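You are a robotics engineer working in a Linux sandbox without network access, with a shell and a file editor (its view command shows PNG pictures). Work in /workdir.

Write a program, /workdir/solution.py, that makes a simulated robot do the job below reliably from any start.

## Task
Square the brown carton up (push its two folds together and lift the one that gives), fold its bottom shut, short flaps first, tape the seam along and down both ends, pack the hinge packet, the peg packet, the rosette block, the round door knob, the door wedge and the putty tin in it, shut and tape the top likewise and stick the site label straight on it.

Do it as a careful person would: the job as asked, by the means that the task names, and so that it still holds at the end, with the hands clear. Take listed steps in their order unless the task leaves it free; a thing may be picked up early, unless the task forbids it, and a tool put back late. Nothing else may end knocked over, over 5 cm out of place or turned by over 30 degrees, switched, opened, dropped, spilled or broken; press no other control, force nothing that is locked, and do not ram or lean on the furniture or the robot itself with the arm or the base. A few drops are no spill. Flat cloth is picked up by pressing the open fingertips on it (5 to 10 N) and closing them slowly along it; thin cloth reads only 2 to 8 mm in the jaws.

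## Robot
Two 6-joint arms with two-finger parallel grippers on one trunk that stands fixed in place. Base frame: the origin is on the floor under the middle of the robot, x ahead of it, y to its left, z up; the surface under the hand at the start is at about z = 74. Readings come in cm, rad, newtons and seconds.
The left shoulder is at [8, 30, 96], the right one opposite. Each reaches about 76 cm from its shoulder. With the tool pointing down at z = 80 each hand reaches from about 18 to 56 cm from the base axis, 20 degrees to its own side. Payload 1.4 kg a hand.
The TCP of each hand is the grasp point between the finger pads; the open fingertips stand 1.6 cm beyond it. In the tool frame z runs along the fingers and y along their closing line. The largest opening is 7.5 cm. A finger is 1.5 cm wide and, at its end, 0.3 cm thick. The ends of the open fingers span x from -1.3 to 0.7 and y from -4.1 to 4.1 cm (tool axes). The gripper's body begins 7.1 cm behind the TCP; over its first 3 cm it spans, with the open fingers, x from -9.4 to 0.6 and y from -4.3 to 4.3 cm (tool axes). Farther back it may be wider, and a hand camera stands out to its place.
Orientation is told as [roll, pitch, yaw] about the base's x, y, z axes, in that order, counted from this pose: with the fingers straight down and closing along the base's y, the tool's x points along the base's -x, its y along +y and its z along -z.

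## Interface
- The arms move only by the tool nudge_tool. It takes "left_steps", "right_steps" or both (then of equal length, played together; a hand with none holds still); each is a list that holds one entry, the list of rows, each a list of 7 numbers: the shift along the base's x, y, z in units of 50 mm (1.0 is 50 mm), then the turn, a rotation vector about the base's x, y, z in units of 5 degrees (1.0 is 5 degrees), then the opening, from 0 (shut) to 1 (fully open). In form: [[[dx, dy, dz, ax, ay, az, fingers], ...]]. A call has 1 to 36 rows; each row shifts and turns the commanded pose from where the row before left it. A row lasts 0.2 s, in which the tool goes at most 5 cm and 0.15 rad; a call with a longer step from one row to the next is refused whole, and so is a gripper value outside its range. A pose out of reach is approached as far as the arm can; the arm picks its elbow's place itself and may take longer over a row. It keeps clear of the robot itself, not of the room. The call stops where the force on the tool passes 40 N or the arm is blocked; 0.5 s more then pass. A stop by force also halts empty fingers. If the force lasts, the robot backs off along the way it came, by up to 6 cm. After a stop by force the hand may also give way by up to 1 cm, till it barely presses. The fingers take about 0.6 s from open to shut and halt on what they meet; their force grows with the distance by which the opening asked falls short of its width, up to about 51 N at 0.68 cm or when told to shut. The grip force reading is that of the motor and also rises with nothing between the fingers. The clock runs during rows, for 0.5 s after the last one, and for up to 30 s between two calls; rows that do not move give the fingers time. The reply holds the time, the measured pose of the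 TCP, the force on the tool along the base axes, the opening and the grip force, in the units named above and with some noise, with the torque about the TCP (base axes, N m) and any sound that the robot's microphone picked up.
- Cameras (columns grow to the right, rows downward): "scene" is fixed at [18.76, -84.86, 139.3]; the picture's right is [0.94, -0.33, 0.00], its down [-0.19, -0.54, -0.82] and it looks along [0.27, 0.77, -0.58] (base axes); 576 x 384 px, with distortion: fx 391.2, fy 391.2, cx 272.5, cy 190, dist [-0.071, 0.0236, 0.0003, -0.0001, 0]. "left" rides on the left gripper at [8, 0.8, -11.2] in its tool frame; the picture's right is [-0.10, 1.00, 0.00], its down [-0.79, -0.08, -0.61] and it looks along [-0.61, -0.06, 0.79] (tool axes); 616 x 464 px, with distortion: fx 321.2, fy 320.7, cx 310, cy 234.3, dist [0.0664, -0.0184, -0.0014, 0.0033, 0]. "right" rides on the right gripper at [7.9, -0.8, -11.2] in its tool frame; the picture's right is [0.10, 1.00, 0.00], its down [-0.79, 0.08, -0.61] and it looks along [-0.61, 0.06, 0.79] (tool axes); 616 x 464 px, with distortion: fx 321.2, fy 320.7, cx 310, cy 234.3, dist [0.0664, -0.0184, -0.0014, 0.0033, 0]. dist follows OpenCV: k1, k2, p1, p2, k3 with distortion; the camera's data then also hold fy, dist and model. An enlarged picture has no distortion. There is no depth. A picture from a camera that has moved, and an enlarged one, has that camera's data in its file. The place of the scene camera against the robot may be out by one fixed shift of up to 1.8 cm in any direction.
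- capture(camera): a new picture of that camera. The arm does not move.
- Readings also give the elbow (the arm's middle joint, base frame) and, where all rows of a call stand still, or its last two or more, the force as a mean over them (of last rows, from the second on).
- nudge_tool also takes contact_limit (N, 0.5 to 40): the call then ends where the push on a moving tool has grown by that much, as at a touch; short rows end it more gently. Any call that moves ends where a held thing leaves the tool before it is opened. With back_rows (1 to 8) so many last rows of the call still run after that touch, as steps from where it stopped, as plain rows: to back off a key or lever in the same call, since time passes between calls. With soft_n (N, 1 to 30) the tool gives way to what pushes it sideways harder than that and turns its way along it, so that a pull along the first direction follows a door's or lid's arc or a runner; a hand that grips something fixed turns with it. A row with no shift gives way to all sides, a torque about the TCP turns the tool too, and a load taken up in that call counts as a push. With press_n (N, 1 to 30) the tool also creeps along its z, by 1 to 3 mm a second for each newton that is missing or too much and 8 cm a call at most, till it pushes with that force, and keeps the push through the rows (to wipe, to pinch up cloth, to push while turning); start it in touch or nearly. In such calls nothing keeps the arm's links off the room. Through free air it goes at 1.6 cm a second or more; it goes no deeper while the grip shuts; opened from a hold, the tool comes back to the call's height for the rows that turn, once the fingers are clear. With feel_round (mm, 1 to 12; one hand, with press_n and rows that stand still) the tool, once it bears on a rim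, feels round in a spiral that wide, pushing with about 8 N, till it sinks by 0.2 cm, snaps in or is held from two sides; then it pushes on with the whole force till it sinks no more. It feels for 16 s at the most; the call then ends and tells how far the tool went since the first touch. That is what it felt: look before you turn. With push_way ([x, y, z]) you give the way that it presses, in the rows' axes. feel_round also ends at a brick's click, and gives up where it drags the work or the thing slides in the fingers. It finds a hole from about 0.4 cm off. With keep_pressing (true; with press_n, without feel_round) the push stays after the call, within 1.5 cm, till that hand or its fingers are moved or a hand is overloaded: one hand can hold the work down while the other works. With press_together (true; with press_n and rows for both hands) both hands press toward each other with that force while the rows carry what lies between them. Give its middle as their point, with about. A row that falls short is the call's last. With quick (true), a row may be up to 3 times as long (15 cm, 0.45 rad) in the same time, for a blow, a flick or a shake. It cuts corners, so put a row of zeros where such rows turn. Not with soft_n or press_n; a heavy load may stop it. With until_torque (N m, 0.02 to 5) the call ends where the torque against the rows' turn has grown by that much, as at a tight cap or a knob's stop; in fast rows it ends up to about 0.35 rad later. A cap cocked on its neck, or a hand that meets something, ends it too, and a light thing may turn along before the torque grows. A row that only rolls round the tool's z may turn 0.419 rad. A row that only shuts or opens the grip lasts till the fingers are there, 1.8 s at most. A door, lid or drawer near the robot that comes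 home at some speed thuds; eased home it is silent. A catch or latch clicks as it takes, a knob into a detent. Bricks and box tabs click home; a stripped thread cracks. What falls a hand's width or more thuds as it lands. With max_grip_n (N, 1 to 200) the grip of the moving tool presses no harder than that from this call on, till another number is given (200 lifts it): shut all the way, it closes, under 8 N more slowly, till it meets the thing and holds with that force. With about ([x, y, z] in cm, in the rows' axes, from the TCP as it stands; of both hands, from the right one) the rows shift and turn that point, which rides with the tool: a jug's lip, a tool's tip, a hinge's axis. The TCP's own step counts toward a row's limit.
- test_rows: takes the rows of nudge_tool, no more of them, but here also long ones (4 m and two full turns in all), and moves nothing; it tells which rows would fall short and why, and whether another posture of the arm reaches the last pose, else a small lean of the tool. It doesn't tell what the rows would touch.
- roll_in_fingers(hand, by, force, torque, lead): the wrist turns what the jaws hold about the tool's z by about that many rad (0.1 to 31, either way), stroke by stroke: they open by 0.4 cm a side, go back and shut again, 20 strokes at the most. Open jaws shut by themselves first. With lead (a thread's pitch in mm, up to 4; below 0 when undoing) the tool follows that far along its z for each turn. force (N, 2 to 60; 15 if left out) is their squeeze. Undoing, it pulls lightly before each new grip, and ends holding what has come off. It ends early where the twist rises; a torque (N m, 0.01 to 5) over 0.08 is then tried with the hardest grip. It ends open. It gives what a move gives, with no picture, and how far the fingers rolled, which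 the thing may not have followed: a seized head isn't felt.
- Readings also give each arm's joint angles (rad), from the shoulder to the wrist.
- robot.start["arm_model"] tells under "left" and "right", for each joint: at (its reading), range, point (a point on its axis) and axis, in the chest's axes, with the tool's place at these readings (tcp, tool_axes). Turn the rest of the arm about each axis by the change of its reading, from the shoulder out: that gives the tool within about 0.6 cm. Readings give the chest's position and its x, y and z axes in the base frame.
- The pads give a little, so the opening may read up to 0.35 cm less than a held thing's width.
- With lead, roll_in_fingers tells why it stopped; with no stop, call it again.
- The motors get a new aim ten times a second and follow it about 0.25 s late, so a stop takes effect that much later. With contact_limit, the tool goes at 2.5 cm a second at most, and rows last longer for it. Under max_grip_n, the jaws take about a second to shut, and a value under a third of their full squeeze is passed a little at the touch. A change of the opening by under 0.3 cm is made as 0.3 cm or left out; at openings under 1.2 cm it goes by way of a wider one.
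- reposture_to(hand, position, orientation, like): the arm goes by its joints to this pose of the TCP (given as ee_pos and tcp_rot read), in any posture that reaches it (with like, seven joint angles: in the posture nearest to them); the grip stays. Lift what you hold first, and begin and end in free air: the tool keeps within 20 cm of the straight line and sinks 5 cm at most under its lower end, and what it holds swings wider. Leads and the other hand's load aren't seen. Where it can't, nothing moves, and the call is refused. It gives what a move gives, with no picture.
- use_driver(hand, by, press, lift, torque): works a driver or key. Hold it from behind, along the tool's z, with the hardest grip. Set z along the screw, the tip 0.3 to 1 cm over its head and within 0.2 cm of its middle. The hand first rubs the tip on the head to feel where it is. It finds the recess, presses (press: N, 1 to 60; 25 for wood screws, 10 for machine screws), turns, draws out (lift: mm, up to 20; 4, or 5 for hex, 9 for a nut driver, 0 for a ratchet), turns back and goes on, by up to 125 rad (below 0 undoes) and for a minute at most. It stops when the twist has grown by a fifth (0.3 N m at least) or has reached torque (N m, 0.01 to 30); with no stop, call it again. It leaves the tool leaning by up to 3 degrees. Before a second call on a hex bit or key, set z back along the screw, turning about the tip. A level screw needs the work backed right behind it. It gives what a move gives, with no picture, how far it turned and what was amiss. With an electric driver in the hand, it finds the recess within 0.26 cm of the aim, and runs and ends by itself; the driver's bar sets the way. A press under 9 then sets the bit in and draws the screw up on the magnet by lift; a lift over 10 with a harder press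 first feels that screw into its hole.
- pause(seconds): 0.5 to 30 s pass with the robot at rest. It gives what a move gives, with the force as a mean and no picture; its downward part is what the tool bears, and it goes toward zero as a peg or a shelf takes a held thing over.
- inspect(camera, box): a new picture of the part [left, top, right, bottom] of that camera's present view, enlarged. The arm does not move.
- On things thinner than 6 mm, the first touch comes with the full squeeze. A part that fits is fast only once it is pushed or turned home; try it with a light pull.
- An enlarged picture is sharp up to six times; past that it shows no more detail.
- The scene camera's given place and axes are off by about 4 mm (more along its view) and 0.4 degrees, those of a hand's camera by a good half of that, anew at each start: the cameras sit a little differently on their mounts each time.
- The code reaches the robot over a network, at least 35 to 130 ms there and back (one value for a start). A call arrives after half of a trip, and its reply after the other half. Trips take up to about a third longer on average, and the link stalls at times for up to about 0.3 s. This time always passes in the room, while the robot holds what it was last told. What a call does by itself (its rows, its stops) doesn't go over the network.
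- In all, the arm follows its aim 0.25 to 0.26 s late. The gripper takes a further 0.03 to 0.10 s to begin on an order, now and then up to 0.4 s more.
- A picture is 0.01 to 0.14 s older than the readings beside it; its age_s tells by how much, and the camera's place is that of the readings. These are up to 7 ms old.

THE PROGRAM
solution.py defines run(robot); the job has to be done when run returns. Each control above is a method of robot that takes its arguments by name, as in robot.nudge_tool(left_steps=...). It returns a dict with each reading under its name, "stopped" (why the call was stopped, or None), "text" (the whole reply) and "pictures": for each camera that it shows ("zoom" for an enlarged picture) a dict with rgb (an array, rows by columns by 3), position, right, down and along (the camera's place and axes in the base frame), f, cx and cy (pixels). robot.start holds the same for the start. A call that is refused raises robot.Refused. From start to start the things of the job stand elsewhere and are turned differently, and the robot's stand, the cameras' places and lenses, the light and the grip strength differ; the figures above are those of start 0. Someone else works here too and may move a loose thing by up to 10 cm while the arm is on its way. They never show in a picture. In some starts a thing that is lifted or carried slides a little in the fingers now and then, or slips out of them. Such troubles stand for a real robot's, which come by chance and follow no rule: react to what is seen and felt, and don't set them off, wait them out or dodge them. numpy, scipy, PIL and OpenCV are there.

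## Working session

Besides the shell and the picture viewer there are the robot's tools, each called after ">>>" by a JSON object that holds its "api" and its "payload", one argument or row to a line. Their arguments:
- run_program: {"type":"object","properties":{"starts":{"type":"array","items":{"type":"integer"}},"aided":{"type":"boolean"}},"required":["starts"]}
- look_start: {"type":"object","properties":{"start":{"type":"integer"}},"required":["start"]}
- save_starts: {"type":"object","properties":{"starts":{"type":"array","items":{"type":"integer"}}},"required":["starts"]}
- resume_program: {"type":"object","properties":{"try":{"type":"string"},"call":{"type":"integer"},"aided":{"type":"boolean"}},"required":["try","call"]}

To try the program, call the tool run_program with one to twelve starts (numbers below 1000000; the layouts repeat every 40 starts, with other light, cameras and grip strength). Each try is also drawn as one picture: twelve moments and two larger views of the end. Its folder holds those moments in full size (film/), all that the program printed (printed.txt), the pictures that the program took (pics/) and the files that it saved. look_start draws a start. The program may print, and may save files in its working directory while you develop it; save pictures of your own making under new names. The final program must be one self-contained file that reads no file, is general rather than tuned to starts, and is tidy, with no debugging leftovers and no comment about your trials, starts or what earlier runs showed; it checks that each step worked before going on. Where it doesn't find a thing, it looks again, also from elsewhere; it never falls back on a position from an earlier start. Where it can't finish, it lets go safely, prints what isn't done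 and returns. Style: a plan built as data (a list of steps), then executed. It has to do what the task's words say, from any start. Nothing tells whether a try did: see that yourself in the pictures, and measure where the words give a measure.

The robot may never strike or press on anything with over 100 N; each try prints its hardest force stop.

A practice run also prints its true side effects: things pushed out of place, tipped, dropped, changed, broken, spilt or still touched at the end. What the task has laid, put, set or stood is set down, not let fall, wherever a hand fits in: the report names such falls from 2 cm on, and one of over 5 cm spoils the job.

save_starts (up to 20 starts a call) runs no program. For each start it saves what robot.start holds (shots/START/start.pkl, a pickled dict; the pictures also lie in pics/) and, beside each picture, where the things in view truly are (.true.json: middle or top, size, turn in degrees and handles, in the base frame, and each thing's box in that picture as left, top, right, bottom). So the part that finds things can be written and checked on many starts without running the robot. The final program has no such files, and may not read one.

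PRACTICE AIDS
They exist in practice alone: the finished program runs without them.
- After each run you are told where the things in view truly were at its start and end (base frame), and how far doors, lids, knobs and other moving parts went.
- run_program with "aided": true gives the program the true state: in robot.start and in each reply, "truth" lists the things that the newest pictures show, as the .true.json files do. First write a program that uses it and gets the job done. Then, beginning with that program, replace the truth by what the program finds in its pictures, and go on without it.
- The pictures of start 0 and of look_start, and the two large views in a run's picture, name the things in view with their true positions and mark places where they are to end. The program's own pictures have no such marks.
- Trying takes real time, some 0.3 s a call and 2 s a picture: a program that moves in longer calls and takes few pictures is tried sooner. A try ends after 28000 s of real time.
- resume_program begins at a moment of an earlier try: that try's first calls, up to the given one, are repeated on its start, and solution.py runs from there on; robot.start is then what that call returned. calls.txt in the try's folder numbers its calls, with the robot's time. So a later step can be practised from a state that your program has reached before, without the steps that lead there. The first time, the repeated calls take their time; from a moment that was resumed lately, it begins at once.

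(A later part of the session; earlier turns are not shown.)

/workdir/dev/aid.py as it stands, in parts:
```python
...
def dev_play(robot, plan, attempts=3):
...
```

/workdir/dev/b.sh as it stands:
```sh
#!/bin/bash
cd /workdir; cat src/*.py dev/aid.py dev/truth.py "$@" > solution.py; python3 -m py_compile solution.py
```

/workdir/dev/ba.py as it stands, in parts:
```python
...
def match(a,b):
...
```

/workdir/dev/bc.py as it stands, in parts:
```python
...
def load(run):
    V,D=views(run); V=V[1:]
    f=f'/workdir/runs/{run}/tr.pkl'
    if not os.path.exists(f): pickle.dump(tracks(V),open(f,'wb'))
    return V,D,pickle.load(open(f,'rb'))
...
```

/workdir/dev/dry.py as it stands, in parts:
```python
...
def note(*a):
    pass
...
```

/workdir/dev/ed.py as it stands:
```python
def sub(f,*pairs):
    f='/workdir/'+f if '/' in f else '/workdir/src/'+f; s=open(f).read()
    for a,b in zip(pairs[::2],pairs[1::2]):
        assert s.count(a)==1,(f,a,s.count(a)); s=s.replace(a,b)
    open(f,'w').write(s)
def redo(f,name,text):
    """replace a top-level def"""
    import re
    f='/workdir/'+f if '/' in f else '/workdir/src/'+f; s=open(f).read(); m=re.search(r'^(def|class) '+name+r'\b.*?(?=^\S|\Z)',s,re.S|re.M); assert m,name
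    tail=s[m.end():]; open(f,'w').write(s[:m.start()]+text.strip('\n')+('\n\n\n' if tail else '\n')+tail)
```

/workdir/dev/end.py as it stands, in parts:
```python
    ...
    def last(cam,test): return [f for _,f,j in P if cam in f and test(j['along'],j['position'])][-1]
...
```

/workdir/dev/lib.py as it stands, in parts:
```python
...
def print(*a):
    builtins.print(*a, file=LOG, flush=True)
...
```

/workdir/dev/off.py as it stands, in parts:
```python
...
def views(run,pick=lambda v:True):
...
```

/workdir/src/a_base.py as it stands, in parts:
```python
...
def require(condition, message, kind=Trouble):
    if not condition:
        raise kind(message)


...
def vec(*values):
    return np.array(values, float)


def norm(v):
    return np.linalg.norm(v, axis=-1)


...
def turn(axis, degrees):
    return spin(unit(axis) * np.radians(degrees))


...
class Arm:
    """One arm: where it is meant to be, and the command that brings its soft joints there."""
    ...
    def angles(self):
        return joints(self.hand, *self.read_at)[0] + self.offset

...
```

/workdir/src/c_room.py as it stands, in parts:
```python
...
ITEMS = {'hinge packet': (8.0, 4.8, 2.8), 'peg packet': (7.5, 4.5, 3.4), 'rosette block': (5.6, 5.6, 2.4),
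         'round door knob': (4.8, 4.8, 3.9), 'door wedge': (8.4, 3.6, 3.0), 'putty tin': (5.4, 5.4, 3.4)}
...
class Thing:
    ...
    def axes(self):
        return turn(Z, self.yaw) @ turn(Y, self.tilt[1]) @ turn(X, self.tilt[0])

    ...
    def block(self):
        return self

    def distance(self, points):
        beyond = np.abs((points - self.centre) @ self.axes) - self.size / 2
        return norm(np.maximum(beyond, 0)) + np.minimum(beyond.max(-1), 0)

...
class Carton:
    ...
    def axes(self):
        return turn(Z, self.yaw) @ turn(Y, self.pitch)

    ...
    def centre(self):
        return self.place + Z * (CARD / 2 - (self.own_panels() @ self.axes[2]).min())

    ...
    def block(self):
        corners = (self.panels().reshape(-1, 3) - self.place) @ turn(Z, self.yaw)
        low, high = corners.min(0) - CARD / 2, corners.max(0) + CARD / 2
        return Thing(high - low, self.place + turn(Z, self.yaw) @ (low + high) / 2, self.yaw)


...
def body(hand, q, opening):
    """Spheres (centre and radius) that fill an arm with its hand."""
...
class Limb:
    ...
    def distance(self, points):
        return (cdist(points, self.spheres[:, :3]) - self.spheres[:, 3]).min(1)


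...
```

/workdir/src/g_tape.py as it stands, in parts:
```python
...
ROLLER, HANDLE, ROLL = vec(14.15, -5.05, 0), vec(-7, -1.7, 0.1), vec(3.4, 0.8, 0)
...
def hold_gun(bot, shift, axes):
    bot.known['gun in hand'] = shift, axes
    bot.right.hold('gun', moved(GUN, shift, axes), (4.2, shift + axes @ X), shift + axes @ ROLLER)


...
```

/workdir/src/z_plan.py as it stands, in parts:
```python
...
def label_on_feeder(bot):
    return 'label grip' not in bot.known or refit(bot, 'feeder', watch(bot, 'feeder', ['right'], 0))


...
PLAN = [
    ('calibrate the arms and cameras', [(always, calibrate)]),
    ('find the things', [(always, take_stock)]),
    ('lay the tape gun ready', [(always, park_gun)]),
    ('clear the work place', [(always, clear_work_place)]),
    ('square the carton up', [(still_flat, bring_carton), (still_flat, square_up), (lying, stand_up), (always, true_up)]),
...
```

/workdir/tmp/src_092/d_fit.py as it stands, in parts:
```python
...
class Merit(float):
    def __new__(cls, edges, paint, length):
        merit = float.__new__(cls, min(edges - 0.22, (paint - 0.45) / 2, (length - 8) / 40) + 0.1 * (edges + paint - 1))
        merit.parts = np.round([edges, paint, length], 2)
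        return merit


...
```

```bash
cd /workdir; sed -n '112,170p;255,277p' runs/129_start260/log.txt | cut -c1-210; cat src/g_tape.py
```

```text
== 20 hold_down t=522.8 call=243 cpu=0 mb=472
   seen gun [ 51.9 -50. ] 40 m=0.09[ 0.47  0.82 70.16] | err [ 0.1 -0.2] 2
   seen gun [ 52. -50.] 38 m=-0.01[ 0.22  0.7  41.21] | err [ 0.2 -0.1] 1
   seen gun [ 52.2 -49.8] 40 m=0.09[ 0.46  0.82 69.71] | err [0.3 0. ] 3
   <taken> t=555  centre err [-0.3  0.3  0. ] rot [ 0. -0. -0.]
== 21 fetch_gun t=556.9 call=259 cpu=2 mb=472
   sight -0.03 -4.8 -3.4
   <sight> t=568  centre err [-1.3 -0.2 -3.9] rot [-5. 25.  1.] roller [  9.5 -15.8   5.8] P [ 2.  0. -0.] xy=[41.6 -4.8] yaw=5 skew=-1 up=[97 96 91 90] lo=[0 0 0 0]
[  0.14 -15.51   3.36]
   <roll> t=572  centre err [-1.3 -0.1 -4. ] rot [-5. 25.  1.] roller [ 10.3 -15.1  -3.9] P [-1. -0.  2.] xy=[41.6 -4.8] yaw=5 skew=-1 up=[97 96 91 90] lo=[0 0 0 0]
[  0.88 -14.96  -6.47]
   <roll> t=574  centre err [-1.3  0.1 -4. ] rot [-5. 25.  2.] roller [ 10.2 -12.9  -3.9] P [-3.  2.  3.] xy=[41.6 -4.8] yaw=5 skew=-1 up=[97 96 91 90] lo=[0 0 0 0]
[  0.76 -12.49  -6.38]
wall 0.91
   <roll> t=577  centre err [-1.2 -0.4 -4. ] rot [-5. 25.  2.] roller [ 10.1 -11.8   2.4] P [ 0. -1.  1.] xy=[41.6 -4.8] yaw=6 skew=-1 up=[97 96 90 90] lo=[0 0 0 0]
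[  0.73 -12.82  -0.19]
   <roll> t=580  centre err [-1.3 -0.3 -4. ] rot [-5. 25.  1.] roller [ 10.6 -15.3   7.8] P [-1. -1.  2.] xy=[41.6 -4.8] yaw=6 skew=-1 up=[97 96 90 90] lo=[0 0 0 0]
[  1.29 -16.12   4.94]
   sight -0.05 -4.9 -3.1
   <sight> t=585  centre err [-1.3 -0.4 -3.9] rot [-5. 26.  1.] roller [  9.9 -14.3   5.8] P [-0. -1.  1.] xy=[41.6 -4.8] yaw=6 skew=-1 up=[97 96 91 90] lo=[0 0 0 0]
[  0.38 -15.25   3.18]
   <roll> t=589  centre err [-1.3 -0.3 -4. ] rot [-5. 26.  1.] roller [ 10.1 -13.9  -4.2] P [-1. -1.  3.] xy=[41.6 -4.8] yaw=6 skew=-1 up=[97 96 91 90] lo=[0 0 0 0]
[  0.56 -14.79  -6.82]
   <roll> t=591  centre err [-1.3  0.2 -4. ] rot [-5. 25.  2.] roller [ 10.4 -13.2  -4.2] P [-3.  2.  4.] xy=[41.6 -4.8] yaw=6 skew=-1 up=[97 96 91 90] lo=[0 0 0 0]
[  0.8  -13.02  -6.61]
wall 0.38
   <roll> t=594  centre err [-1.2 -0.4 -4. ] rot [-5. 26.  1.] roller [ 10.4 -10.9   2.9] P [ 0. -1.  1.] xy=[41.7 -4.8] yaw=6 skew=-1 up=[97 96 90 90] lo=[0 0 0 0]
[  0.94 -12.45   0.07]
   <roll> t=598  centre err [-1.3 -0.3 -3.9] rot [-5. 25.  1.] roller [ 10.8 -15.    8. ] P [-1. -1.  1.] xy=[41.7 -4.8] yaw=6 skew=-1 up=[97 96 91 90] lo=[0 0 0 0]
[  1.53 -16.06   5.08]
   sight -0.07 -4.2 -3.0
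   <sight> t=602  centre err [-1.3 -0.4 -4. ] rot [-5. 25.  1.] roller [  9.8 -14.2   6.5] P [ 1.  0. -0.] xy=[41.7 -4.8] yaw=6 skew=-1 up=[97 96 91 90] lo=[0 0 0 0]
[  0.49 -15.51   3.73]
   <roll> t=606  centre err [-1.2 -0.2 -4. ] rot [-5. 25.  2.] roller [  8.5 -13.9  -4.7] P [-3. -2.  5.] xy=[41.7 -4.8] yaw=6 skew=-1 up=[97 96 91 90] lo=[0 0 0 0]
[ -0.89 -14.9   -7.04]
   <roll> t=608  centre err [-1.2  0.3 -4.1] rot [-5. 25.  2.] roller [  8.6 -13.7  -4.8] P [-2.  4.  3.] xy=[41.7 -4.8] yaw=6 skew=-1 up=[97 96 91 90] lo=[0 0 0 0]
[ -0.9  -13.89  -7.04]
wall -0.49
   <roll> t=611  centre err [-1.2 -0.3 -4. ] rot [-5. 25.  2.] roller [  8.5 -11.5   2.6] P [ 1. -1.  0.] xy=[41.7 -4.8] yaw=6 skew=-1 up=[97 96 91 90] lo=[0 0 0 0]
[ -0.77 -12.37   0.02]
   <roll> t=614  centre err [-1.3 -0.3 -4. ] rot [-5. 26.  2.] roller [  9.2 -15.7   7.8] P [-1. -1.  2.] xy=[41.7 -4.8] yaw=6 skew=-1 up=[97 96 91 90] lo=[0 0 0 0]
[ -0.06 -16.23   4.84]
   sight -0.06 -4.3 -3.2
   <sight> t=619  centre err [-1.3 -0.4 -4. ] rot [-5. 26.  2.] roller [  9.8 -14.9   6.4] P [ 1. -0.  1.] xy=[41.7 -4.8] yaw=6 skew=-1 up=[97 96 91 90] lo=[0 0 0 0]
[  0.46 -15.57   3.72]
   <roll> t=623  centre err [-1.3 -0.3 -4. ] rot [-5. 25.  2.] roller [ 11.6 -14.3  -3.8] P [-1. -1.  3.] xy=[41.7 -4.8] yaw=6 skew=-1 up=[97 96 91 90] lo=[0 0 0 0]
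[  2.3  -15.04  -6.42]
   <roll> t=625  centre err [-1.3 -0.  -4. ] rot [-5. 25.  2.] roller [11.4 -9.2 -2.7] P [-4. -1.  5.] xy=[41.7 -4.8] yaw=6 skew=-1 up=[97 96 91 90] lo=[0 0 0 0]
[  1.95 -10.01  -5.46]
wall 3.39
   <roll> t=628  centre err [-0.7 -0.4 -3.5] rot [-4. 21.  1.] roller [ 10.1 -10.5   2.1] P [ 2. -0. -0.] xy=[41.7 -4.8] yaw=6 skew=-1 up=[97 96 90 90] lo=[0 0 0 0]
[  2.22 -12.97   0.16]
   <roll> t=632  centre err [-0.9 -0.3 -3.4] rot [-4. 21.  1.] roller [ 10.9 -14.4   7.8] P [-1. -0.  1.] xy=[41.7 -4.8] yaw=6 skew=-1 up=[97 96 91 90] lo=[0 0 0 0]
[  3.15 -16.29   5.65]
FAILED in 22 lay_tape t=632 call=300 Trouble('the tape does not stick')  | lay_tape:1898
[fail] t=632 l p=[41.3  2.4 93.9] dp=[ 0.3 -0.  -0.5] dR=[-1.  1.  1.] P=[ -0.1  -0.1 -14.9] op=4.9 q=[ 30  22  91  40  58 -46] lag=[ 0  6  4  6  6 -1]
[fail] t=632 r p=[ 45.  -24.8 119.5] dp=[-0.  -0.1  1.6] dR=[-0. -4. -0.] P=[-0.6 -0.3  0.7] op=2.19 q=[  9 -27 124 -11  94   7] lag=[-1 -2 -1 -7 -2  1]
   <over> t=647  centre err [-0.4  0.2 -3.2] rot [-3. 16.  0.]
   <laid>  off [ 2.6 -1.1  0. ] yaw -6.5 tilt 0
   seen xy=[39.4 -0.2] yaw=-0 skew=1 up=[ 5 -1  2  2] m=0.09[  0.45   0.8  187.08] | err [ 0.2 -0.3] 0 sk -0 fl [ 5 -1  1  1] lo [90 90 90 90]
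put in door wedge (180, 50, -1.3)
   seen door wedge [60.1 31.4] 168 m=0.11[ 0.73  0.77 23.89] | err [0.3 0.4] 0
sunk 0.73
FAILED in 32 pack_one t=992 call=475 Trouble('the fingers have come down on the door wedge')  | require:38 < take:2059 < put_in:2169 < pack_one:2274
[fail] t=992 l p=[61.1 31.2 76.8] dp=[ 0.2 -0.1  0.7] dR=[ 0. -0.  0.] P=[ 7.1 -0.1 -9.4] op=7.5 q=[ -4  49 100 -18  78 -10] lag=[ 0  4  1 -1 -1  0]
[fail] t=992 r p=[ 26.4 -19.5 103.8] dp=[0.9 0.3 0.7] dR=[ 0. -2. -0.] P=[ 0.2 -0.3 -1.5] op=7.5 q=[ 20 -27 115  63  73 -30] lag=[-1 -1  1  1 -1 -1]
   seen xy=[39.2 -0. ] yaw=-0 skew=1 up=[ 4 -1  3  3] m=0.09[  0.56   0.77 176.19] | err [-0. -0.] -0 sk -0 fl [ 4 -1  2  2] lo [90 90 90 90]
== -1 recover t=1009.0 call=483 cpu=2 mb=472
   seen xy=[39.3  0.2] yaw=0 skew=1 up=[ 6 -3  2  3] m=0.08[  0.45   0.78 179.84] | err [0.1 0.1] 1 sk -0 fl [ 6 -3  1  1] lo [90 90 90 90]
put in door wedge (180, 55, -1.9500000000000002)
   seen door wedge [60.1 31.4] 168 m=0.09[ 0.62  0.68 22.89] | err [0.4 0.4] 1
sunk 2.56
FAILED in 32 pack_one t=1032 call=500 Trouble('the fingers have come down on the door wedge')  | require:38 < take:2059 < put_in:2169 < pack_one:2274
[fail] t=1032 l p=[63.6 31.8 79. ] dp=[2.  0.7 2.6] dR=[ 2. -5.  0.] P=[  7.3  -0.9 -10.3] op=7.5 q=[ -5  49 101 -28  78 -10] lag=[ 0  5  2  1 -2  0]
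[fail] t=1032 r p=[ 25.6 -19.7 103.4] dp=[0.3 0.3 0.3] dR=[ 0. -2. -0.] P=[ 0.  -1.2  0.9] op=7.5 q=[ 21 -29 116  63  73 -30] lag=[-1  0  1 -1  0 -1]
   seen xy=[39.2 -0. ] yaw=0 skew=1 up=[ 3 -2  2  2] m=0.09[  0.58   0.76 177.76] | err [-0.1 -0. ] 0 sk -0 fl [ 3 -2  1  1] lo [90 90 90 90]
== -1 recover t=1048.8 call=508 cpu=2 mb=472
   seen xy=[39.3 -0.3] yaw=-0 skew=1 up=[ 4 -1  2  3] m=0.09[  0.5    0.78 180.6 ] | err [ 0.1 -0.4] 0 sk -0 fl [ 4 -1  1  2] lo [90 90 90 90]
put in door wedge (180, 50, -1.3)
   seen door wedge [60.3 31.3] 168 m=0.10[ 0.61  0.74 23.13] | err [0.6 0.4] 0
sunk -0.96
[low] t=1076 l p=[60.9 30.9 75.4] dp=[-0.2 -0.2 -0.1] dR=[ 0.  0. -1.] P=[ 2.6  0.2 -1.5] op=3.54 q=[ -4  51  99 -18  77 -12] lag=[ 0 -1  0  0 -1  0]


# ---------------------------------------------------------------- the tape gun

ROLLER, HANDLE, ROLL = vec(14.15, -5.05, 0), vec(-7, -1.7, 0.1), vec(3.4, 0.8, 0)
REVERSED = rpy(0, 0, 180)
CAMERA_DROOP = 1.2
GUN = np.array([(u, -1.7, 0, 1.9) for u in (-13.8, -11, -8, -5)]
               + [(*(ROLL + 2.8 * turn(Z, angle) @ X), 3.0) for angle in range(0, 360, 60)]
               + [(10, -3, 0, 2.9), (14.15, -5, 1.5, 1.4), (14.15, -5, -1.5, 1.4)])


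def hold_of(gun, grip, up=0.0):
    return gun.centre + gun.axes @ HANDLE + up * Z, gun.axes @ grip


def carrying_grip(home):
    """The fingers point the farther ahead, the farther away the gun belongs."""
    return rpy(0, np.interp(home.centre[0], [40, 52], [-12, -35]), 0)


def taping_place(bot):
    """A little to the right of the work place, as far as the feeder leaves room for the gun."""
    places = [vec(max(40, bot.known['work place'][0]), y, TABLE) for y in (-5, -4, -3, -2, -1)]
    return max(places, key=lambda place: min(4.0, bot.things['feeder'].distance(place + vec(0, -17.6, 9))))


def parking_place(bot):
    """A free place where the gun lies across the right arm, so that the hand can take it either way round."""
    place = taping_place(bot)
    fixed = [bot.things['feeder'], Thing((30, 34, 27), place + 2 * Y)]
    lying = fixed + [Thing((27, 45, 2), flat.place, flat.yaw) for flat in track_of(bot)[::3]]
    lying.append(Thing((16, 12, 8), bot.known['squaring place'] - vec(3, 24, 0)))
    choices = []
    for radius in range(18, 49, 2):
        for bearing in range(-80, 40, 4):
            for across in (-110, -100, -90, -80, -70, 70, 80, 90, 100, 110):
                axes = turn(Z, bearing + across)
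                gun = Thing(SIZES['gun'], vec(6, -30, 0) + turn(Z, bearing) @ X * radius - axes @ HANDLE, bearing + across, name='gun')
                spheres = moved(GUN, gun.centre, axes)
                on_table = min(spheres[4:, 0].min() - bot.known['edges'][0], spheres[4:, 1].min() - bot.known['edges'][1])
                choices.append((min(room(spheres, lying), on_table + 1, 5.0), gun))
    best = (-np.inf, None)
    for free, gun in sorted(choices, key=lambda c: (-c[0], norm(c[1].centre - bot.things['gun'].centre))):
        if free <= best[0]:
            break
        poses = [hold_of(gun, grip, up) for grip in (carrying_grip(bot.things['gun']), REVERSED) for up in (0, 8)]
        hands = [PLATFORM, fixed[0], Thing((17.4, 24.4, 19.2), place)]
        if reach('right', poses) > 0.08:
            free = min(free, *(1 + room(body('right', joints('right', *pose)[0], 5)[:-3], hands) for pose in poses))
            best = max(best, (free, gun), key=lambda choice: choice[0])
    require(best[0] > -1, 'there is no room to lay the tape gun by')
    note('park', best[0], best[1].centre, best[1].yaw)
    return best[1]


def hold_gun(bot, shift, axes):
    bot.known['gun in hand'] = shift, axes
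    bot.right.hold('gun', moved(GUN, shift, axes), (4.2, shift + axes @ X), shift + axes @ ROLLER)


def take_gun(bot, grip):
    def plan():
        p, R = hold_of(bot.things['gun'], grip)
        return dict(right=(p - 5 * R[:, 2] + 2 * Z, R, 1)), p, R

    _, p, R = approach(bot, 'gun', plan)
    gun, arm = bot.things['gun'], bot.right
    bot.known['target'] = 'gun'
    bot.go('right', (p - 3.5 * R[:, 2], R, 0.8), settle=1)
    bot.go('right', (p,), step=1, settle=1)
    bot.go('right', (None, None, 0), rest=4)
    require(1.5 < arm.opening < 2.9, 'the handle of the tape gun is not in the fingers')
    p, R = arm.pose()
    shift, axes = R.T @ (gun.centre - p), grip.T
    shift[1] = -(axes @ HANDLE)[1]
    hold_gun(bot, shift, axes)
    bot.known.setdefault('home of the gun', bot.things['gun'])
    del bot.things['gun']
    spy_gun(bot, 'taken')
    bot.go('right', (arm.aim[0] + 9 * Z,), step=2)


def gun_pose(bot, point, at, axes):
    """The tool pose that brings a point of the held gun to a place, with the gun's axes as given."""
    shift, held = bot.known['gun in hand']
    R = axes @ held.T
    return at - axes @ point - R @ shift, R


def lay_gun(bot, gun):
    p, R = gun_pose(bot, NONE, gun.centre, gun.axes)
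    travel(bot, right=(p + 9 * Z, R, 0))
    bot.go('right', (p + 3 * Z,), settle=1)
    spy_gun(bot, 'over')
    bot.go('right', (p,), step=0.6, rest=1)
    bot.right.hold(None)
    bot.things['gun'] = gun
    bot.known['target'] = 'gun'
    bot.go('right', (None, None, 0.7), rest=3)
    bot.go('right', (p - 5 * R[:, 2] + 2 * Z,))
    spy_gun(bot, 'laid')


def gun_room(bot, gun, grip):
    """The room and reach, as one figure, that the hand has for taking the gun from a place or laying it there."""
    poses = [hold_of(gun, grip, up) for up in (0, 8)]
    return min(20 * reach('right', poses), *(clearance(bot, 'right', pose, 6, blocks_of(bot, 'gun'), -1) for pose in poses))


def park_gun(bot):
    """Takes the gun from wherever it lies to its parking place."""
    gun = find(bot, 'gun', hands=['right'])
    if 'parking place' not in bot.known:
        bot.known['parking place'] = parking_place(bot)
    place = bot.known['parking place']
    options = [carrying_grip(gun)] + [rpy(roll, pitch, yaw) for roll in (0, 15, -15) for pitch in (-12, -35, 0, 20) for yaw in (0, 180)]
    take_gun(bot, max(options, key=lambda grip: min(0.5, gun_room(bot, gun, grip), gun_room(bot, place, grip))))
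    lay_gun(bot, place)


def fetch_gun(bot, grip):
    """Takes the gun by a given grip; where it has come to lie badly for that, it is first parked anew."""
    gun = find(bot, 'gun', hands=['right'])
    if gun_room(bot, gun, grip) < 0 and norm(hold_of(gun, grip)[0] - hold_of(bot.known['parking place'], grip)[0]) > 3:
        park_gun(bot)
    take_gun(bot, grip)


def make_room_for_gun(bot):
    """Slides the carton to the left as far as the gun and the hand that holds it need."""
    home, box = bot.known['home of the gun'], find(bot, 'carton')
    hand = body('right', joints('right', *hold_of(home, carrying_grip(home)))[0], 5.5)
    spheres = np.vstack([hand, moved(GUN, home.centre, home.axes)])
    shift = next(y for y in range(30) if room(spheres, [box.but(place=box.place + y * Y).block()]) > 3.5)
    if shift:
        swivel(bot, LONG, 0, box.yaw + 90, 0, box.place + (shift + 1) * Y)


def return_gun(bot):
    home = bot.known['home of the gun']
    fetch_gun(bot, carrying_grip(home))
    lay_gun(bot, home)
    gun = find(bot, 'gun', hands=['right'])
    require(norm(gun.centre - home.centre) < 4 and abs(wrap(gun.yaw - home.yaw)) < 20, 'the tape gun is not back in its place')


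def hold_down(bot):
    """The left hand presses on both long flaps, on the left half of the seam."""
    box = bot.things['carton']
    R = end_on(box.axes[:, 1], 40)
    p = tip(box.centre + 6 * box.axes[:, 1] + (WALL + CARD) * Z, R)
    travel(bot, left=(p + 4 * Z, R, 0.65))
    bot.go('left', (p + Z,), (p,), (None, None, None, -16 * Z), step=1)


def rolling(bot, y, z, lean, push=NONE):
    """The waypoint with the gun's roller so far along the seam from its middle, and so high over it."""
    box = bot.things['carton']
    along = box.axes[:, 1]
    u, v = along * sin(lean) - Z * cos(lean), -along * cos(lean) - Z * sin(lean)
    at = box.centre + y * along + (WALL + CARD + z) * Z
    return *gun_pose(bot, ROLLER, at, np.column_stack([u, v, np.cross(u, v)])), 0, push


def roller_at(bot):
    """How far beside the seam, along it from its middle and over it the readings put the roller."""
    box, (p, R) = bot.things['carton'], bot.right.pose()
    return (p + R @ bot.right.point - box.centre) @ box.axes - (WALL + CARD) * Z


def sight_roller(bot):
    """The left camera sees the gun's roller; that tells how the gun has shifted in the other hand."""
    view, (p, R), (shift, axes) = bot.look('left'), bot.right.pose(), bot.known['gun in hand']
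    rows, columns, (down, _, across) = line(-6, 6, 121), line(-11, 11, 221), (R @ axes).T
    grid = p + R @ bot.right.point + rows[:, None, None] * down + columns[:, None] * across
    orange = likeness(tones(view.sample(view.rgb, grid)) - view.table, 'orange')
    orange = cv2.morphologyEx(np.float32(orange), cv2.MORPH_CLOSE, np.ones((15, 1)))
    pattern = np.pad(np.ones((25, 47), np.float32), ((0, 8), (8, 8)), constant_values=-1)
    match = cv2.matchTemplate(orange, pattern, cv2.TM_CCORR) / pattern.size
    row, column = np.unravel_index(match.argmax(), match.shape)
    lower, aside = rows[row + 14] - CAMERA_DROOP, columns[column + 31]
    note('   sight', match.max(), lower, aside); spy_gun(bot, 'sight'); note(roller_at(bot))
    if match.max() > 0.4:
        F = turn(axes[:, 1], -np.degrees(aside / (ROLLER - HANDLE)[0]))
        hold_gun(bot, F @ shift + lower * axes[:, 0], F @ axes)


def start_tape(bot, aside):
    """Rolls up the right end wall, over the edge and on to the middle of the seam. True if the tape has stuck."""
    across, along, _ = bot.things['carton'].axes.T

    def roll(*stages, **options):
        ways = [rolling(bot, *stage) for stage in stages]
        bot.go('right', *[(p + aside * across, *rest) for p, *rest in ways], **options)
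        spy_gun(bot, 'roll'); note(roller_at(bot))
        return roller_at(bot)

    roll((-15, -6.8, 8), step=1.5, settle=2)
    bot.heard = ''
    wall = roll((-13.4, -6.8, 8), (-13.4, -6.8, 8, 4.5 * along), step=0.6, rest=1)[1]
    note('wall', wall + 13.4)
    bot.things['carton'] = bot.things['carton'].but(place=bot.things['carton'].place + np.clip(wall + 13.4, -1.2, 1.2) * along)
    roll((-13.4, -6.4, 8, 7.5 * along), (-13.4, -2.2, 8, 7.5 * along), (-13.4, -1.5, 8, 3 * along), (-13.7, -0.8, 8), step=0.6)
    if 'rip' in bot.heard:
        bot.heard = ''
        roll((-13.6, 2, 5), (-10.6, 2.4, 0), step=0.8, settle=1)
        y = roll((-10.6, 1.2, 0), (-10.4, 1.2, 0, 1.5 * along - 8 * Z), (-1, 1.2, 0, along - 8 * Z), step=0.6)[1]
        if abs(y + 1) < 3 and bot.heard.count('rip') > 1 and 'snap' not in bot.heard:
            return True
    _, y, z = roller_at(bot)
    roll((y, z, 5), (y - 2, z + 0.5, 5), (y - 2.5, 4, 5), (-16, 4, 8), step=1)
    return False


def lay_tape(bot):
    """Rolls a strip up the right end wall and along the whole seam; the left hand makes way once the tape holds."""
    along = bot.things['carton'].axes[:, 1]
    travel(bot, right=rolling(bot, -16, 4, 8)[:3])
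    for aside in (0.3, 0.3, -1.2, 1.8):
        bot.go('right', rolling(bot, -15.5, 3.2, 8), settle=1)
        sight_roller(bot)
        if start_tape(bot, aside):
            break
    else:
        raise Trouble('the tape does not stick')
    p, R = bot.left.aim
    bot.go('left', (None, None, None, NONE), (p + 3 * Z,), step=1)
    bot.go('left', (p + 5 * Z + 10 * along,), *swing('left', (p + 5 * Z + 10 * along, R), posture('left', ASIDE), 3), step=4.5)
    stages = (10.5, 1.2, 5, along - 8 * Z), (11.7, 1.2, 8, along - 6 * Z), (13, 1.4, 10)
    bot.go('right', *[rolling(bot, *stage) for stage in stages], step=1)
    spy_gun(bot, 'end')
    bot.known['taped'] = True


def cut_tape(bot):
    """Lowers the roller beyond the far edge till the blade behind it meets the tape."""
    for y, lean in ((14.6, 10), (15.6, 20), (14.2, 25)):
        for z in np.arange(-0.8, -5, -0.8):
            if not bot.heard.endswith('snap'):
                bot.go('right', *[rolling(bot, y, 1.5, lean)] * int(z > -1), rolling(bot, y, z, lean), step=0.6, rest=1)
                spy_gun(bot, 'cut')
        cut = bot.heard.endswith('snap')
        bot.go('right', rolling(bot, y, 2, lean), step=1)
        if cut:
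            return bot.go('right', rolling(bot, 15, 5, 5), rolling(bot, -12, 7, 0), step=4)
    raise Trouble('the tape is not cut')


def taped(bot, views, points, across):
    """The share of the points in view on the carton at which a picture shows tape, which is less blue than the card beside it."""
    found, in_view = np.zeros((2, len(points)), bool)
    for view in views:
        spots = np.array([points + aside * across for aside in (-6, -0.4, 0.4, 6)])
        shown = (view.sample(view.free, spots) > 250).all(0)
        shown &= first_hit(view.eye, points, bot.things['carton'].shape()[0]) > 0.985
        blue = tones(view.sample(view.rgb, spots))[..., 2]
        found |= shown & (blue[[1, 2]].max(0) < blue[[0, 3]].mean(0) - 0.15)
        in_view |= shown
        note('   tape', view.camera, np.where(shown, (blue[[1, 2]].max(0) - blue[[0, 3]].mean(0)) * 100, 99).round().astype(int))
    return found.sum() / max(in_view.sum(), len(points) / 2)


def lay_gun_by(bot):
    lay_gun(bot, bot.known['parking place'])


def check_strip(bot):
    """Looks whether the strip runs up the right end and along the seam."""
    box = find(bot, 'carton')
    views, (across, along, _) = bot.known['last views'], box.axes.T
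    top = box.centre + (WALL + CARD) * Z
    end = top - (LONG + CARD) * along
    require(taped(bot, views, line(end - Z, end - 4 * Z, 6), across) > 0.8, 'the tape is not down the end of the carton', Doubt)
    require(taped(bot, views, line(end + along, top + 9 * along, 20), across) > 0.8, 'the tape is not along the seam', Doubt)
```

```bash
cd /workdir; grep -ah "^   sight " runs/11[0-9]_start*/log.txt runs/12[0-9]_start*/log.txt | awk '{print $2}' | sort -n | awk '{a[NR]=$1} END{for(i=1;i<=25;i++) printf "%s ",a[i]; print "... n="NR, a[int(NR/2)]}'; grep -al "^   sight -\|^   sight 0.[0-3]" runs/1[12][0-9]_start*/log.txt; sed -n 3,4p runs/129_start260/log.txt | cut -c1-200; grep -a "seen [hprd]" runs/129_start260/log.txt | head -20 | cut -c1-100; grep -n "" runs/129_start260/calls.txt | sed -n '468,477p;496,502p'; ls runs/129_start260/pics | grep png | awk -F_ '$1>490 && $1<560' | tr '\n' ' '
```

```text
-0.07 -0.06 -0.05 -0.03 0.06 0.11 0.14 0.15 0.63 0.63 0.63 0.64 0.64 0.64 0.65 0.65 0.65 0.65 0.66 0.66 0.66 0.66 0.66 0.67 0.67 ... n=220 0.73
runs/111_start99/log.txt
runs/129_start260/log.txt
tf [-0.08 -0.06  0.5 ] edges [ 24. -54.  71.]
   seen xy=[38.6 11. ] yaw=11 skew=-88 up=[0 0 0 0] m=0.11[  0.54   0.96 604.5 ] | err [0. 0.] 0 sk 0 fl [0 0 0 0] lo [0 0 0 0]
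   seen rosette block [57.5 18.1] 4 m=0.14[ 0.86  0.9  22.03] | err [0.2 0.1] -1
   seen hinge packet [45.4 48.2] -4 m=0.14[ 0.89  0.9  26.02] | err [0.2 0.3] -0
   seen rosette block [45.8 58.4] 36 m=0.13[ 0.8   0.9  20.32] | err [0.2 0.7] 0
   seen door wedge [60.1 31.4] 168 m=0.11[ 0.73  0.77 23.89] | err [0.3 0.4] 0
   seen door wedge [60.1 31.4] 168 m=0.09[ 0.62  0.68 22.89] | err [0.4 0.4] 1
   seen door wedge [60.3 31.3] 168 m=0.10[ 0.61  0.74 23.13] | err [0.6 0.4] 0
   seen peg packet [46.1 39.3] 10 m=0.14[ 0.92  0.88 24.9 ] | err [0.1 0.3] -0
   seen round door knob [36.1 40.9] 0 m=0.12[ 0.89  0.69 25.79] | err [0.2 0.3] 0
   seen round door knob [ 23.  -13.6] 90 m=-0.04[ 0.21  0.47 61.1 ] | err [-22.3 -15.6] -0
   seen round door knob [ 24.9 -10.8] 90 m=-0.17 | err [-20.4 -12.9] 0
   seen round door knob [ 22.4 -15.8] 132 m=-0.10[ 0.16  0.43 76.32] | err [-22.9 -17.8] 0
   seen round door knob [ 23.  -13.5] 90 m=-0.05[ 0.21  0.42 62.21] | err [-22.3 -15.5] 0
   seen round door knob [ 24.9 -10.1] 89 m=-0.18 | err [-20.4 -12.2] 0
   seen round door knob [ 23.5 -17.2] 130 m=-0.12[ 0.13  0.49 63.76] | err [-21.8 -19.3] -0
   seen round door knob [ 23.1 -13. ] 128 m=-0.14[ 0.12  0.44 62.3 ] | err [-22.2 -15. ] 0
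   seen round door knob [46.8 15.8] 91 m=-0.13[  0.14   0.41 111.15] | err [ 1.5 13.7] -0
468:468 984.5 s nudge_tool
469:469 985.7 s nudge_tool
470:470 986.7 s nudge_tool
471:471 987.9 s nudge_tool
472:472 989.0 s nudge_tool
473:473 990.2 s nudge_tool
474:474 991.3 s nudge_tool
475:475 992.3 s nudge_tool
476:476 992.4 s capture
477:477 994.0 s pause
496:496 1027.3 s nudge_tool
497:497 1028.4 s nudge_tool
498:498 1029.7 s nudge_tool
499:499 1030.7 s nudge_tool
500:500 1031.7 s nudge_tool
501:501 1031.8 s capture
502:502 1033.5 s pause
496_left.png 497_right.png 510_left.png 513_left.png 514_right.png 517_left.png 526_scene.png 534_left.png 535_right.png 538_left.png 539_right.png 542_left.png 551_scene.png 559_left.png 
```

```bash
cd /workdir; grep -a -A1 "^   sight -\|^   sight 0.[0-3]" runs/111_start99/log.txt | cut -c1-130; grep -a "FAILED\|ALL DONE" runs/111_start99/log.txt | cut -c1-150; python3 - <<'E'
from PIL import Image
P='runs/129_start260/pics/'
W=Image.new('RGB',(1800,1000))
W.paste(Image.open(P+'526_scene.png').convert('RGB').crop((0,0,300,200)).resize((900,600),Image.LANCZOS),(0,0))
W.paste(Image.open(P+'551_scene.png').convert('RGB').crop((0,0,300,200)).resize((900,600),Image.LANCZOS),(900,0))
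for i,n in enumerate(['510_left','517_left','542_left']): W.paste(Image.open(P+n+'.png').convert('RGB').resize((531,400)),(i*600,600))
W.save('tmp/m.png')
E
```

```text
   sight 0.06 -2.2 -2.9
   <sight> t=427  centre err [-0.9 -0.1 -1.7] rot [-3. 17.  1.] roller [  5.5 -15.6   3.8] P [-0. -0.  1.] xy=[41.3 -5.2] yaw=5 sk
--
   sight 0.14 -2.2 -2.9
   <sight> t=442  centre err [-1.1 -0.1 -1.7] rot [-3. 17.  1.] roller [  5.7 -15.6   4.4] P [-1. -1.  2.] xy=[41.4 -5.2] yaw=5 sk
--
   sight 0.15 -2.5 -2.9
   <sight> t=457  centre err [-1.  -0.1 -1.7] rot [-3. 17.  1.] roller [  5.9 -15.6   4.7] P [-1. -0.  2.] xy=[41.5 -5.2] yaw=5 sk
--
   sight 0.11 -1.3 -2.9
   <sight> t=470  centre err [-0.8 -0.3 -1.7] rot [-3. 17.  1.] roller [  5.5 -15.6   5.2] P [ 3.  1. -2.] xy=[41.5 -5.2] yaw=5 sk
FAILED in 22 lay_tape t=481 call=246 Trouble('the tape does not stick')  | lay_tape:1821
FAILED in 29 pack_one t=747 call=367 Trouble('the rosette block is not in the fingers')  | require:38 < require_hold:1951 < take:1968 < put_in:2023 < 
FAILED in 29 pack_one t=788 call=393 Trouble('the rosette block has slipped from the fingers')  | lose:313 < send:293 < send:2435 < move:338 < travel:
ALL DONE
```

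View /workdir/tmp/m.png

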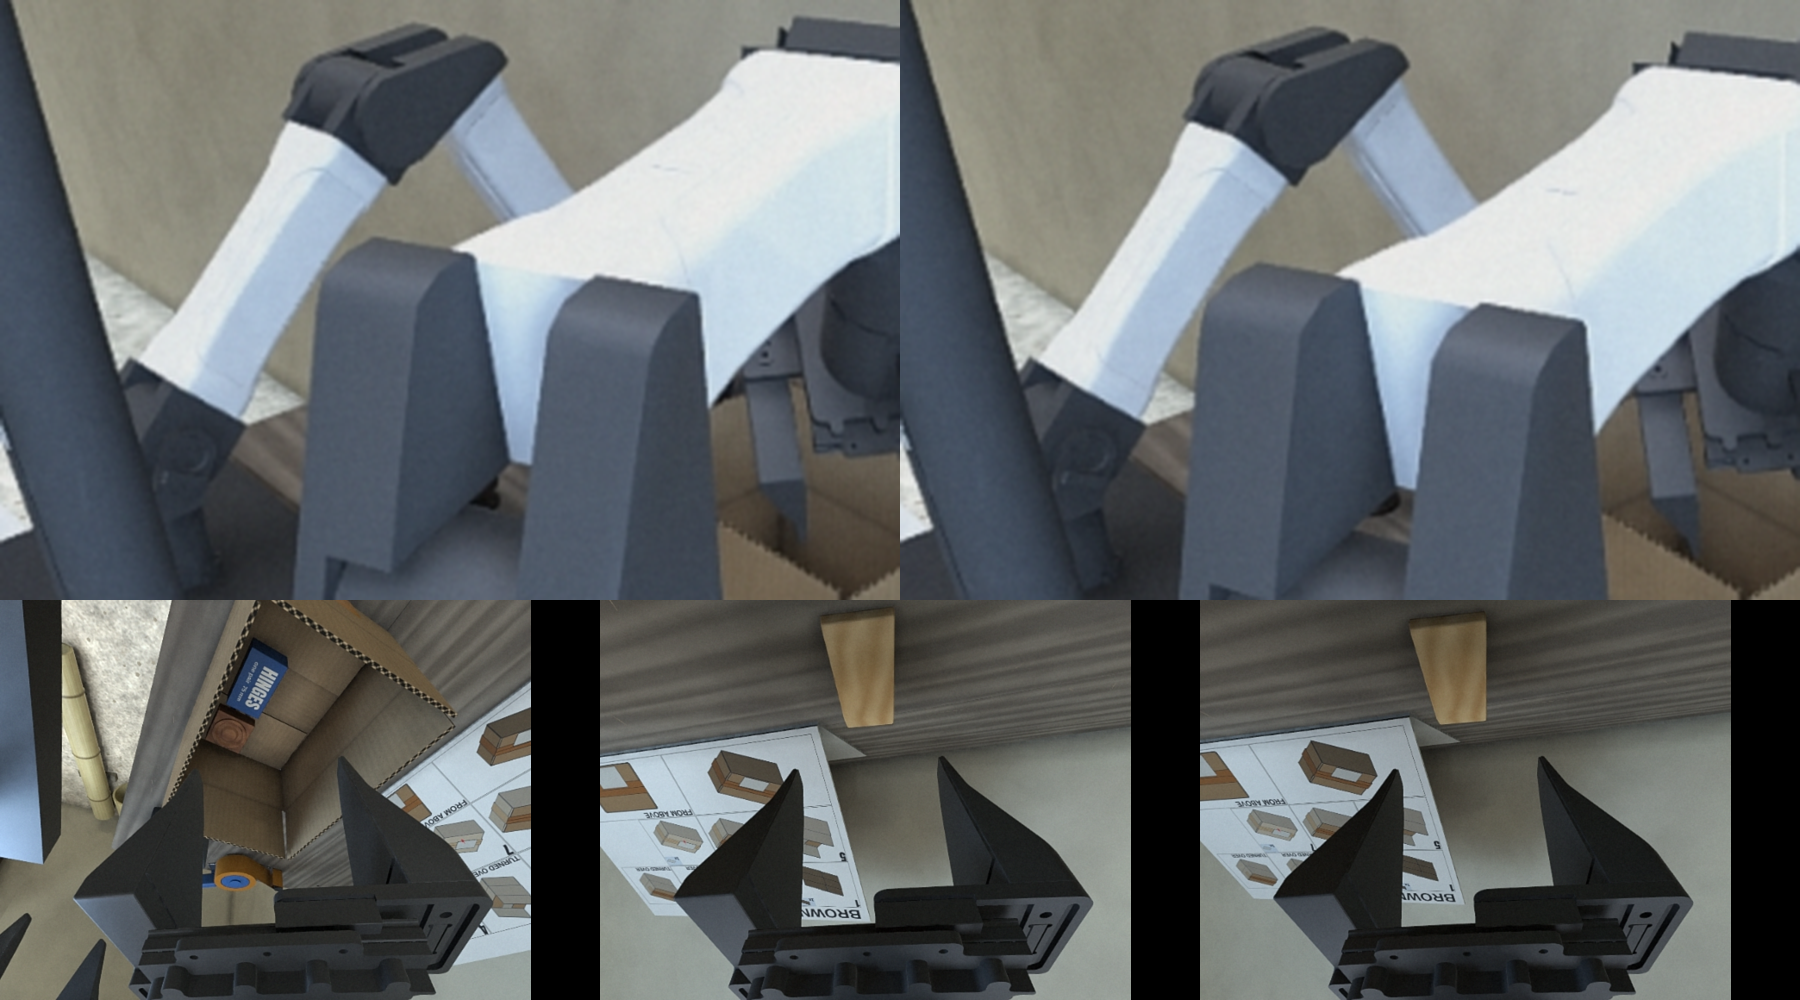

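```bash
cd /workdir; cat > tmp/q.py <<'E'
import sys; sys.path.insert(0,'dev')
from off import *
D=pickle.load(open('runs/129_start260/views.pkl','rb')); last={}
for w in D['views']:
    for n in ITEMS:
        t=w['truth'].get(n)
        if t and w['t']<1110 and (n not in last or norm(vec(*t['centre'])-last[n])>.25):
            last[n]=vec(*t['centre']); print(round(w['t']),n,t['centre'],t['yaw'])
S=[s for s in pickle.load(open('runs/129_start260/state.pkl','rb')).values() if s['name'].startswith('FAILED pack')]
for s in S[:2]:
    print({n:t.centre.round(1) for n,t in s['things'].items()})
    a=Arm.__new__(Arm); a.__dict__.update(s['arms']['left']); sp=body('left',a.angles(),7.5)
    for n,t in s['things'].items():
        d=t.block().distance(sp[:,:3])-sp[:,3]; print('  ',n,d.min().round(1),d.argmin(),sp[d.argmin()])
    print('  lowest',(sp[:,2]-sp[:,3]).round(1))
E
timeout 100 python3 tmp/q.py; cat runs/129_start260/printed.txt | head -20 | cut -c1-200
```

```text
10 hinge packet [45.7, 47.6, 75.4] -4.0
10 peg packet [47.4, 38.0, 75.7] -167.0
10 rosette block [57.5, 17.5, 75.2] -86.0
10 round door knob [36.4, 40.3, 75.9] 135.0
10 door wedge [60.1, 30.5, 75.5] 167.0
10 putty tin [33.9, 58.3, 75.7] 105.0
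191 rosette block [46.1, 57.4, 75.2] -55.0
885 hinge packet [40.0, 0.2, 95.3] -91.0
907 hinge packet [36.4, 0.3, 76.0] -89.0
946 rosette block [40.0, -8.2, 96.4] 179.0
969 rosette block [36.2, -8.1, 76.0] 180.0
1086 door wedge [39.7, -7.3, 96.6] 89.0
1110 hinge packet [36.4, 0.0, 76.0] -90.0
1110 door wedge [42.9, -8.3, 76.2] 90.0
{'carton': array([39.4, -0.2, 79.4]), 'feeder': array([ 35.7, -37.8,  77.8]), 'peg packet': array([47.1, 38.7, 75.7]), 'round door knob': array([36. , 40.8, 76. ]), 'door wedge': array([60.1, 31.4, 75.5]), 'putty tin': array([33.4, 59. , 75.7]), 'gun': array([ 51.2, -49.8,  76.9])}
   carton 16.2 20 [57.17 27.16 79.78  1.12]
   feeder 57.9 20 [57.17 27.16 79.78  1.12]
   peg packet 0.6 36 [47.62 34.   77.79  1.8 ]
   round door knob 8.4 36 [47.62 34.   77.79  1.8 ]
   door wedge 1.8 2 [61.71 35.22 76.58  0.49]
   putty tin 23.3 36 [47.62 34.   77.79  1.8 ]
   gun 60.6 23 [61.32 26.12 86.5   1.27]
  lowest [ 75.4  76.   76.1  77.5  76.9  78.9  77.7  80.6  78.7  80.7  82.8  85.2  75.4  76.   76.1  77.5  76.9  78.9  77.7  80.6  78.7  80.7  82.7  85.2  80.2  80.2  80.2  82.8
  82.9  82.9  85.5  85.5  85.5  83.8  85.7  87.7  76.   79.2  81.5  87.7  90.4  93.2  92.3  97.8  91.3  94.3  97.2 100.2 103.2 106.1 109.1 108.4 104.9 101.4  98.   94.5
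  91. ]
{'carton': array([39.3,  0.2, 79.4]), 'feeder': array([ 35.7, -37.8,  77.8]), 'peg packet': array([47.1, 38.7, 75.7]), 'round door knob': array([36. , 40.8, 76. ]), 'door wedge': array([60.1, 31.4, 75.5]), 'putty tin': array([33.4, 59. , 75.7]), 'gun': array([ 51.2, -49.8,  76.9])}
   carton 16.2 44 [45.37 33.1  95.16  4.3 ]
   feeder 59.0 20 [59.31 27.7  81.32  1.12]
   peg packet 0.7 36 [50.16 34.5  77.88  1.8 ]
   round door knob 10.6 36 [50.16 34.5  77.88  1.8 ]
   door wedge 1.0 12 [63.75 27.82 77.87  0.3 ]
   putty tin 24.2 36 [50.16 34.5  77.88  1.8 ]
   gun 61.4 23 [62.33 26.62 88.62  1.27]
  lowest [ 77.9  78.6  78.5  80.   79.1  81.4  79.9  83.   80.6  82.9  85.2  87.8  77.6  78.3  78.1  79.7  78.7  81.1  79.5  82.6  80.2  82.4  84.8  87.3  81.6  81.7  81.8  84.5
  84.6  84.7  87.4  87.5  87.6  85.1  86.6  88.2  76.1  79.6  82.1  88.2  91.3  94.3  91.9  98.   90.9  93.9  96.9  99.9 102.9 106.  109.  108.3 104.8 101.4  97.9  94.5
  91. ]
Trying again to tape the bottom down its other end: the tape does not stick.
Trying again to pack thing 3 of 6: the fingers have come down on the door wedge.
Trying again to pack thing 3 of 6: the fingers have come down on the door wedge.
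Trying again to pack thing 5 of 6: the round door knob has slipped from the fingers.
Trying again to pack thing 5 of 6: the round door knob is not found.
Trying again to pack thing 5 of 6: the round door knob is not found.
```

```bash
cd /workdir; python3 - <<'E'
import sys; sys.path.insert(0,'dev')
from ed import *
sub('g_tape.py', """    if match.max() > 0.4:
        F = turn(axes[:, 1], -np.degrees(aside / (ROLLER - HANDLE)[0]))
        hold_gun(bot, F @ shift + lower * axes[:, 0], F @ axes)
""", """    require(match.max() > 0.4, 'the roller of the tape gun is not where it should be')
    F = turn(axes[:, 1], -np.degrees(aside / (ROLLER - HANDLE)[0]))
    hold_gun(bot, F @ shift + lower * axes[:, 0], F @ axes)
""")
E
cat > dev/x18.py <<'E'
def probe_feeder(b): note('   empty feeder taken for full:', label_on_feeder(b))
def run(robot): dev_play(robot, PLAN + [('probe', [(always, probe_feeder)])], 4)
E
dev/b.sh dev/x18.py
```

```text
(no output)
```

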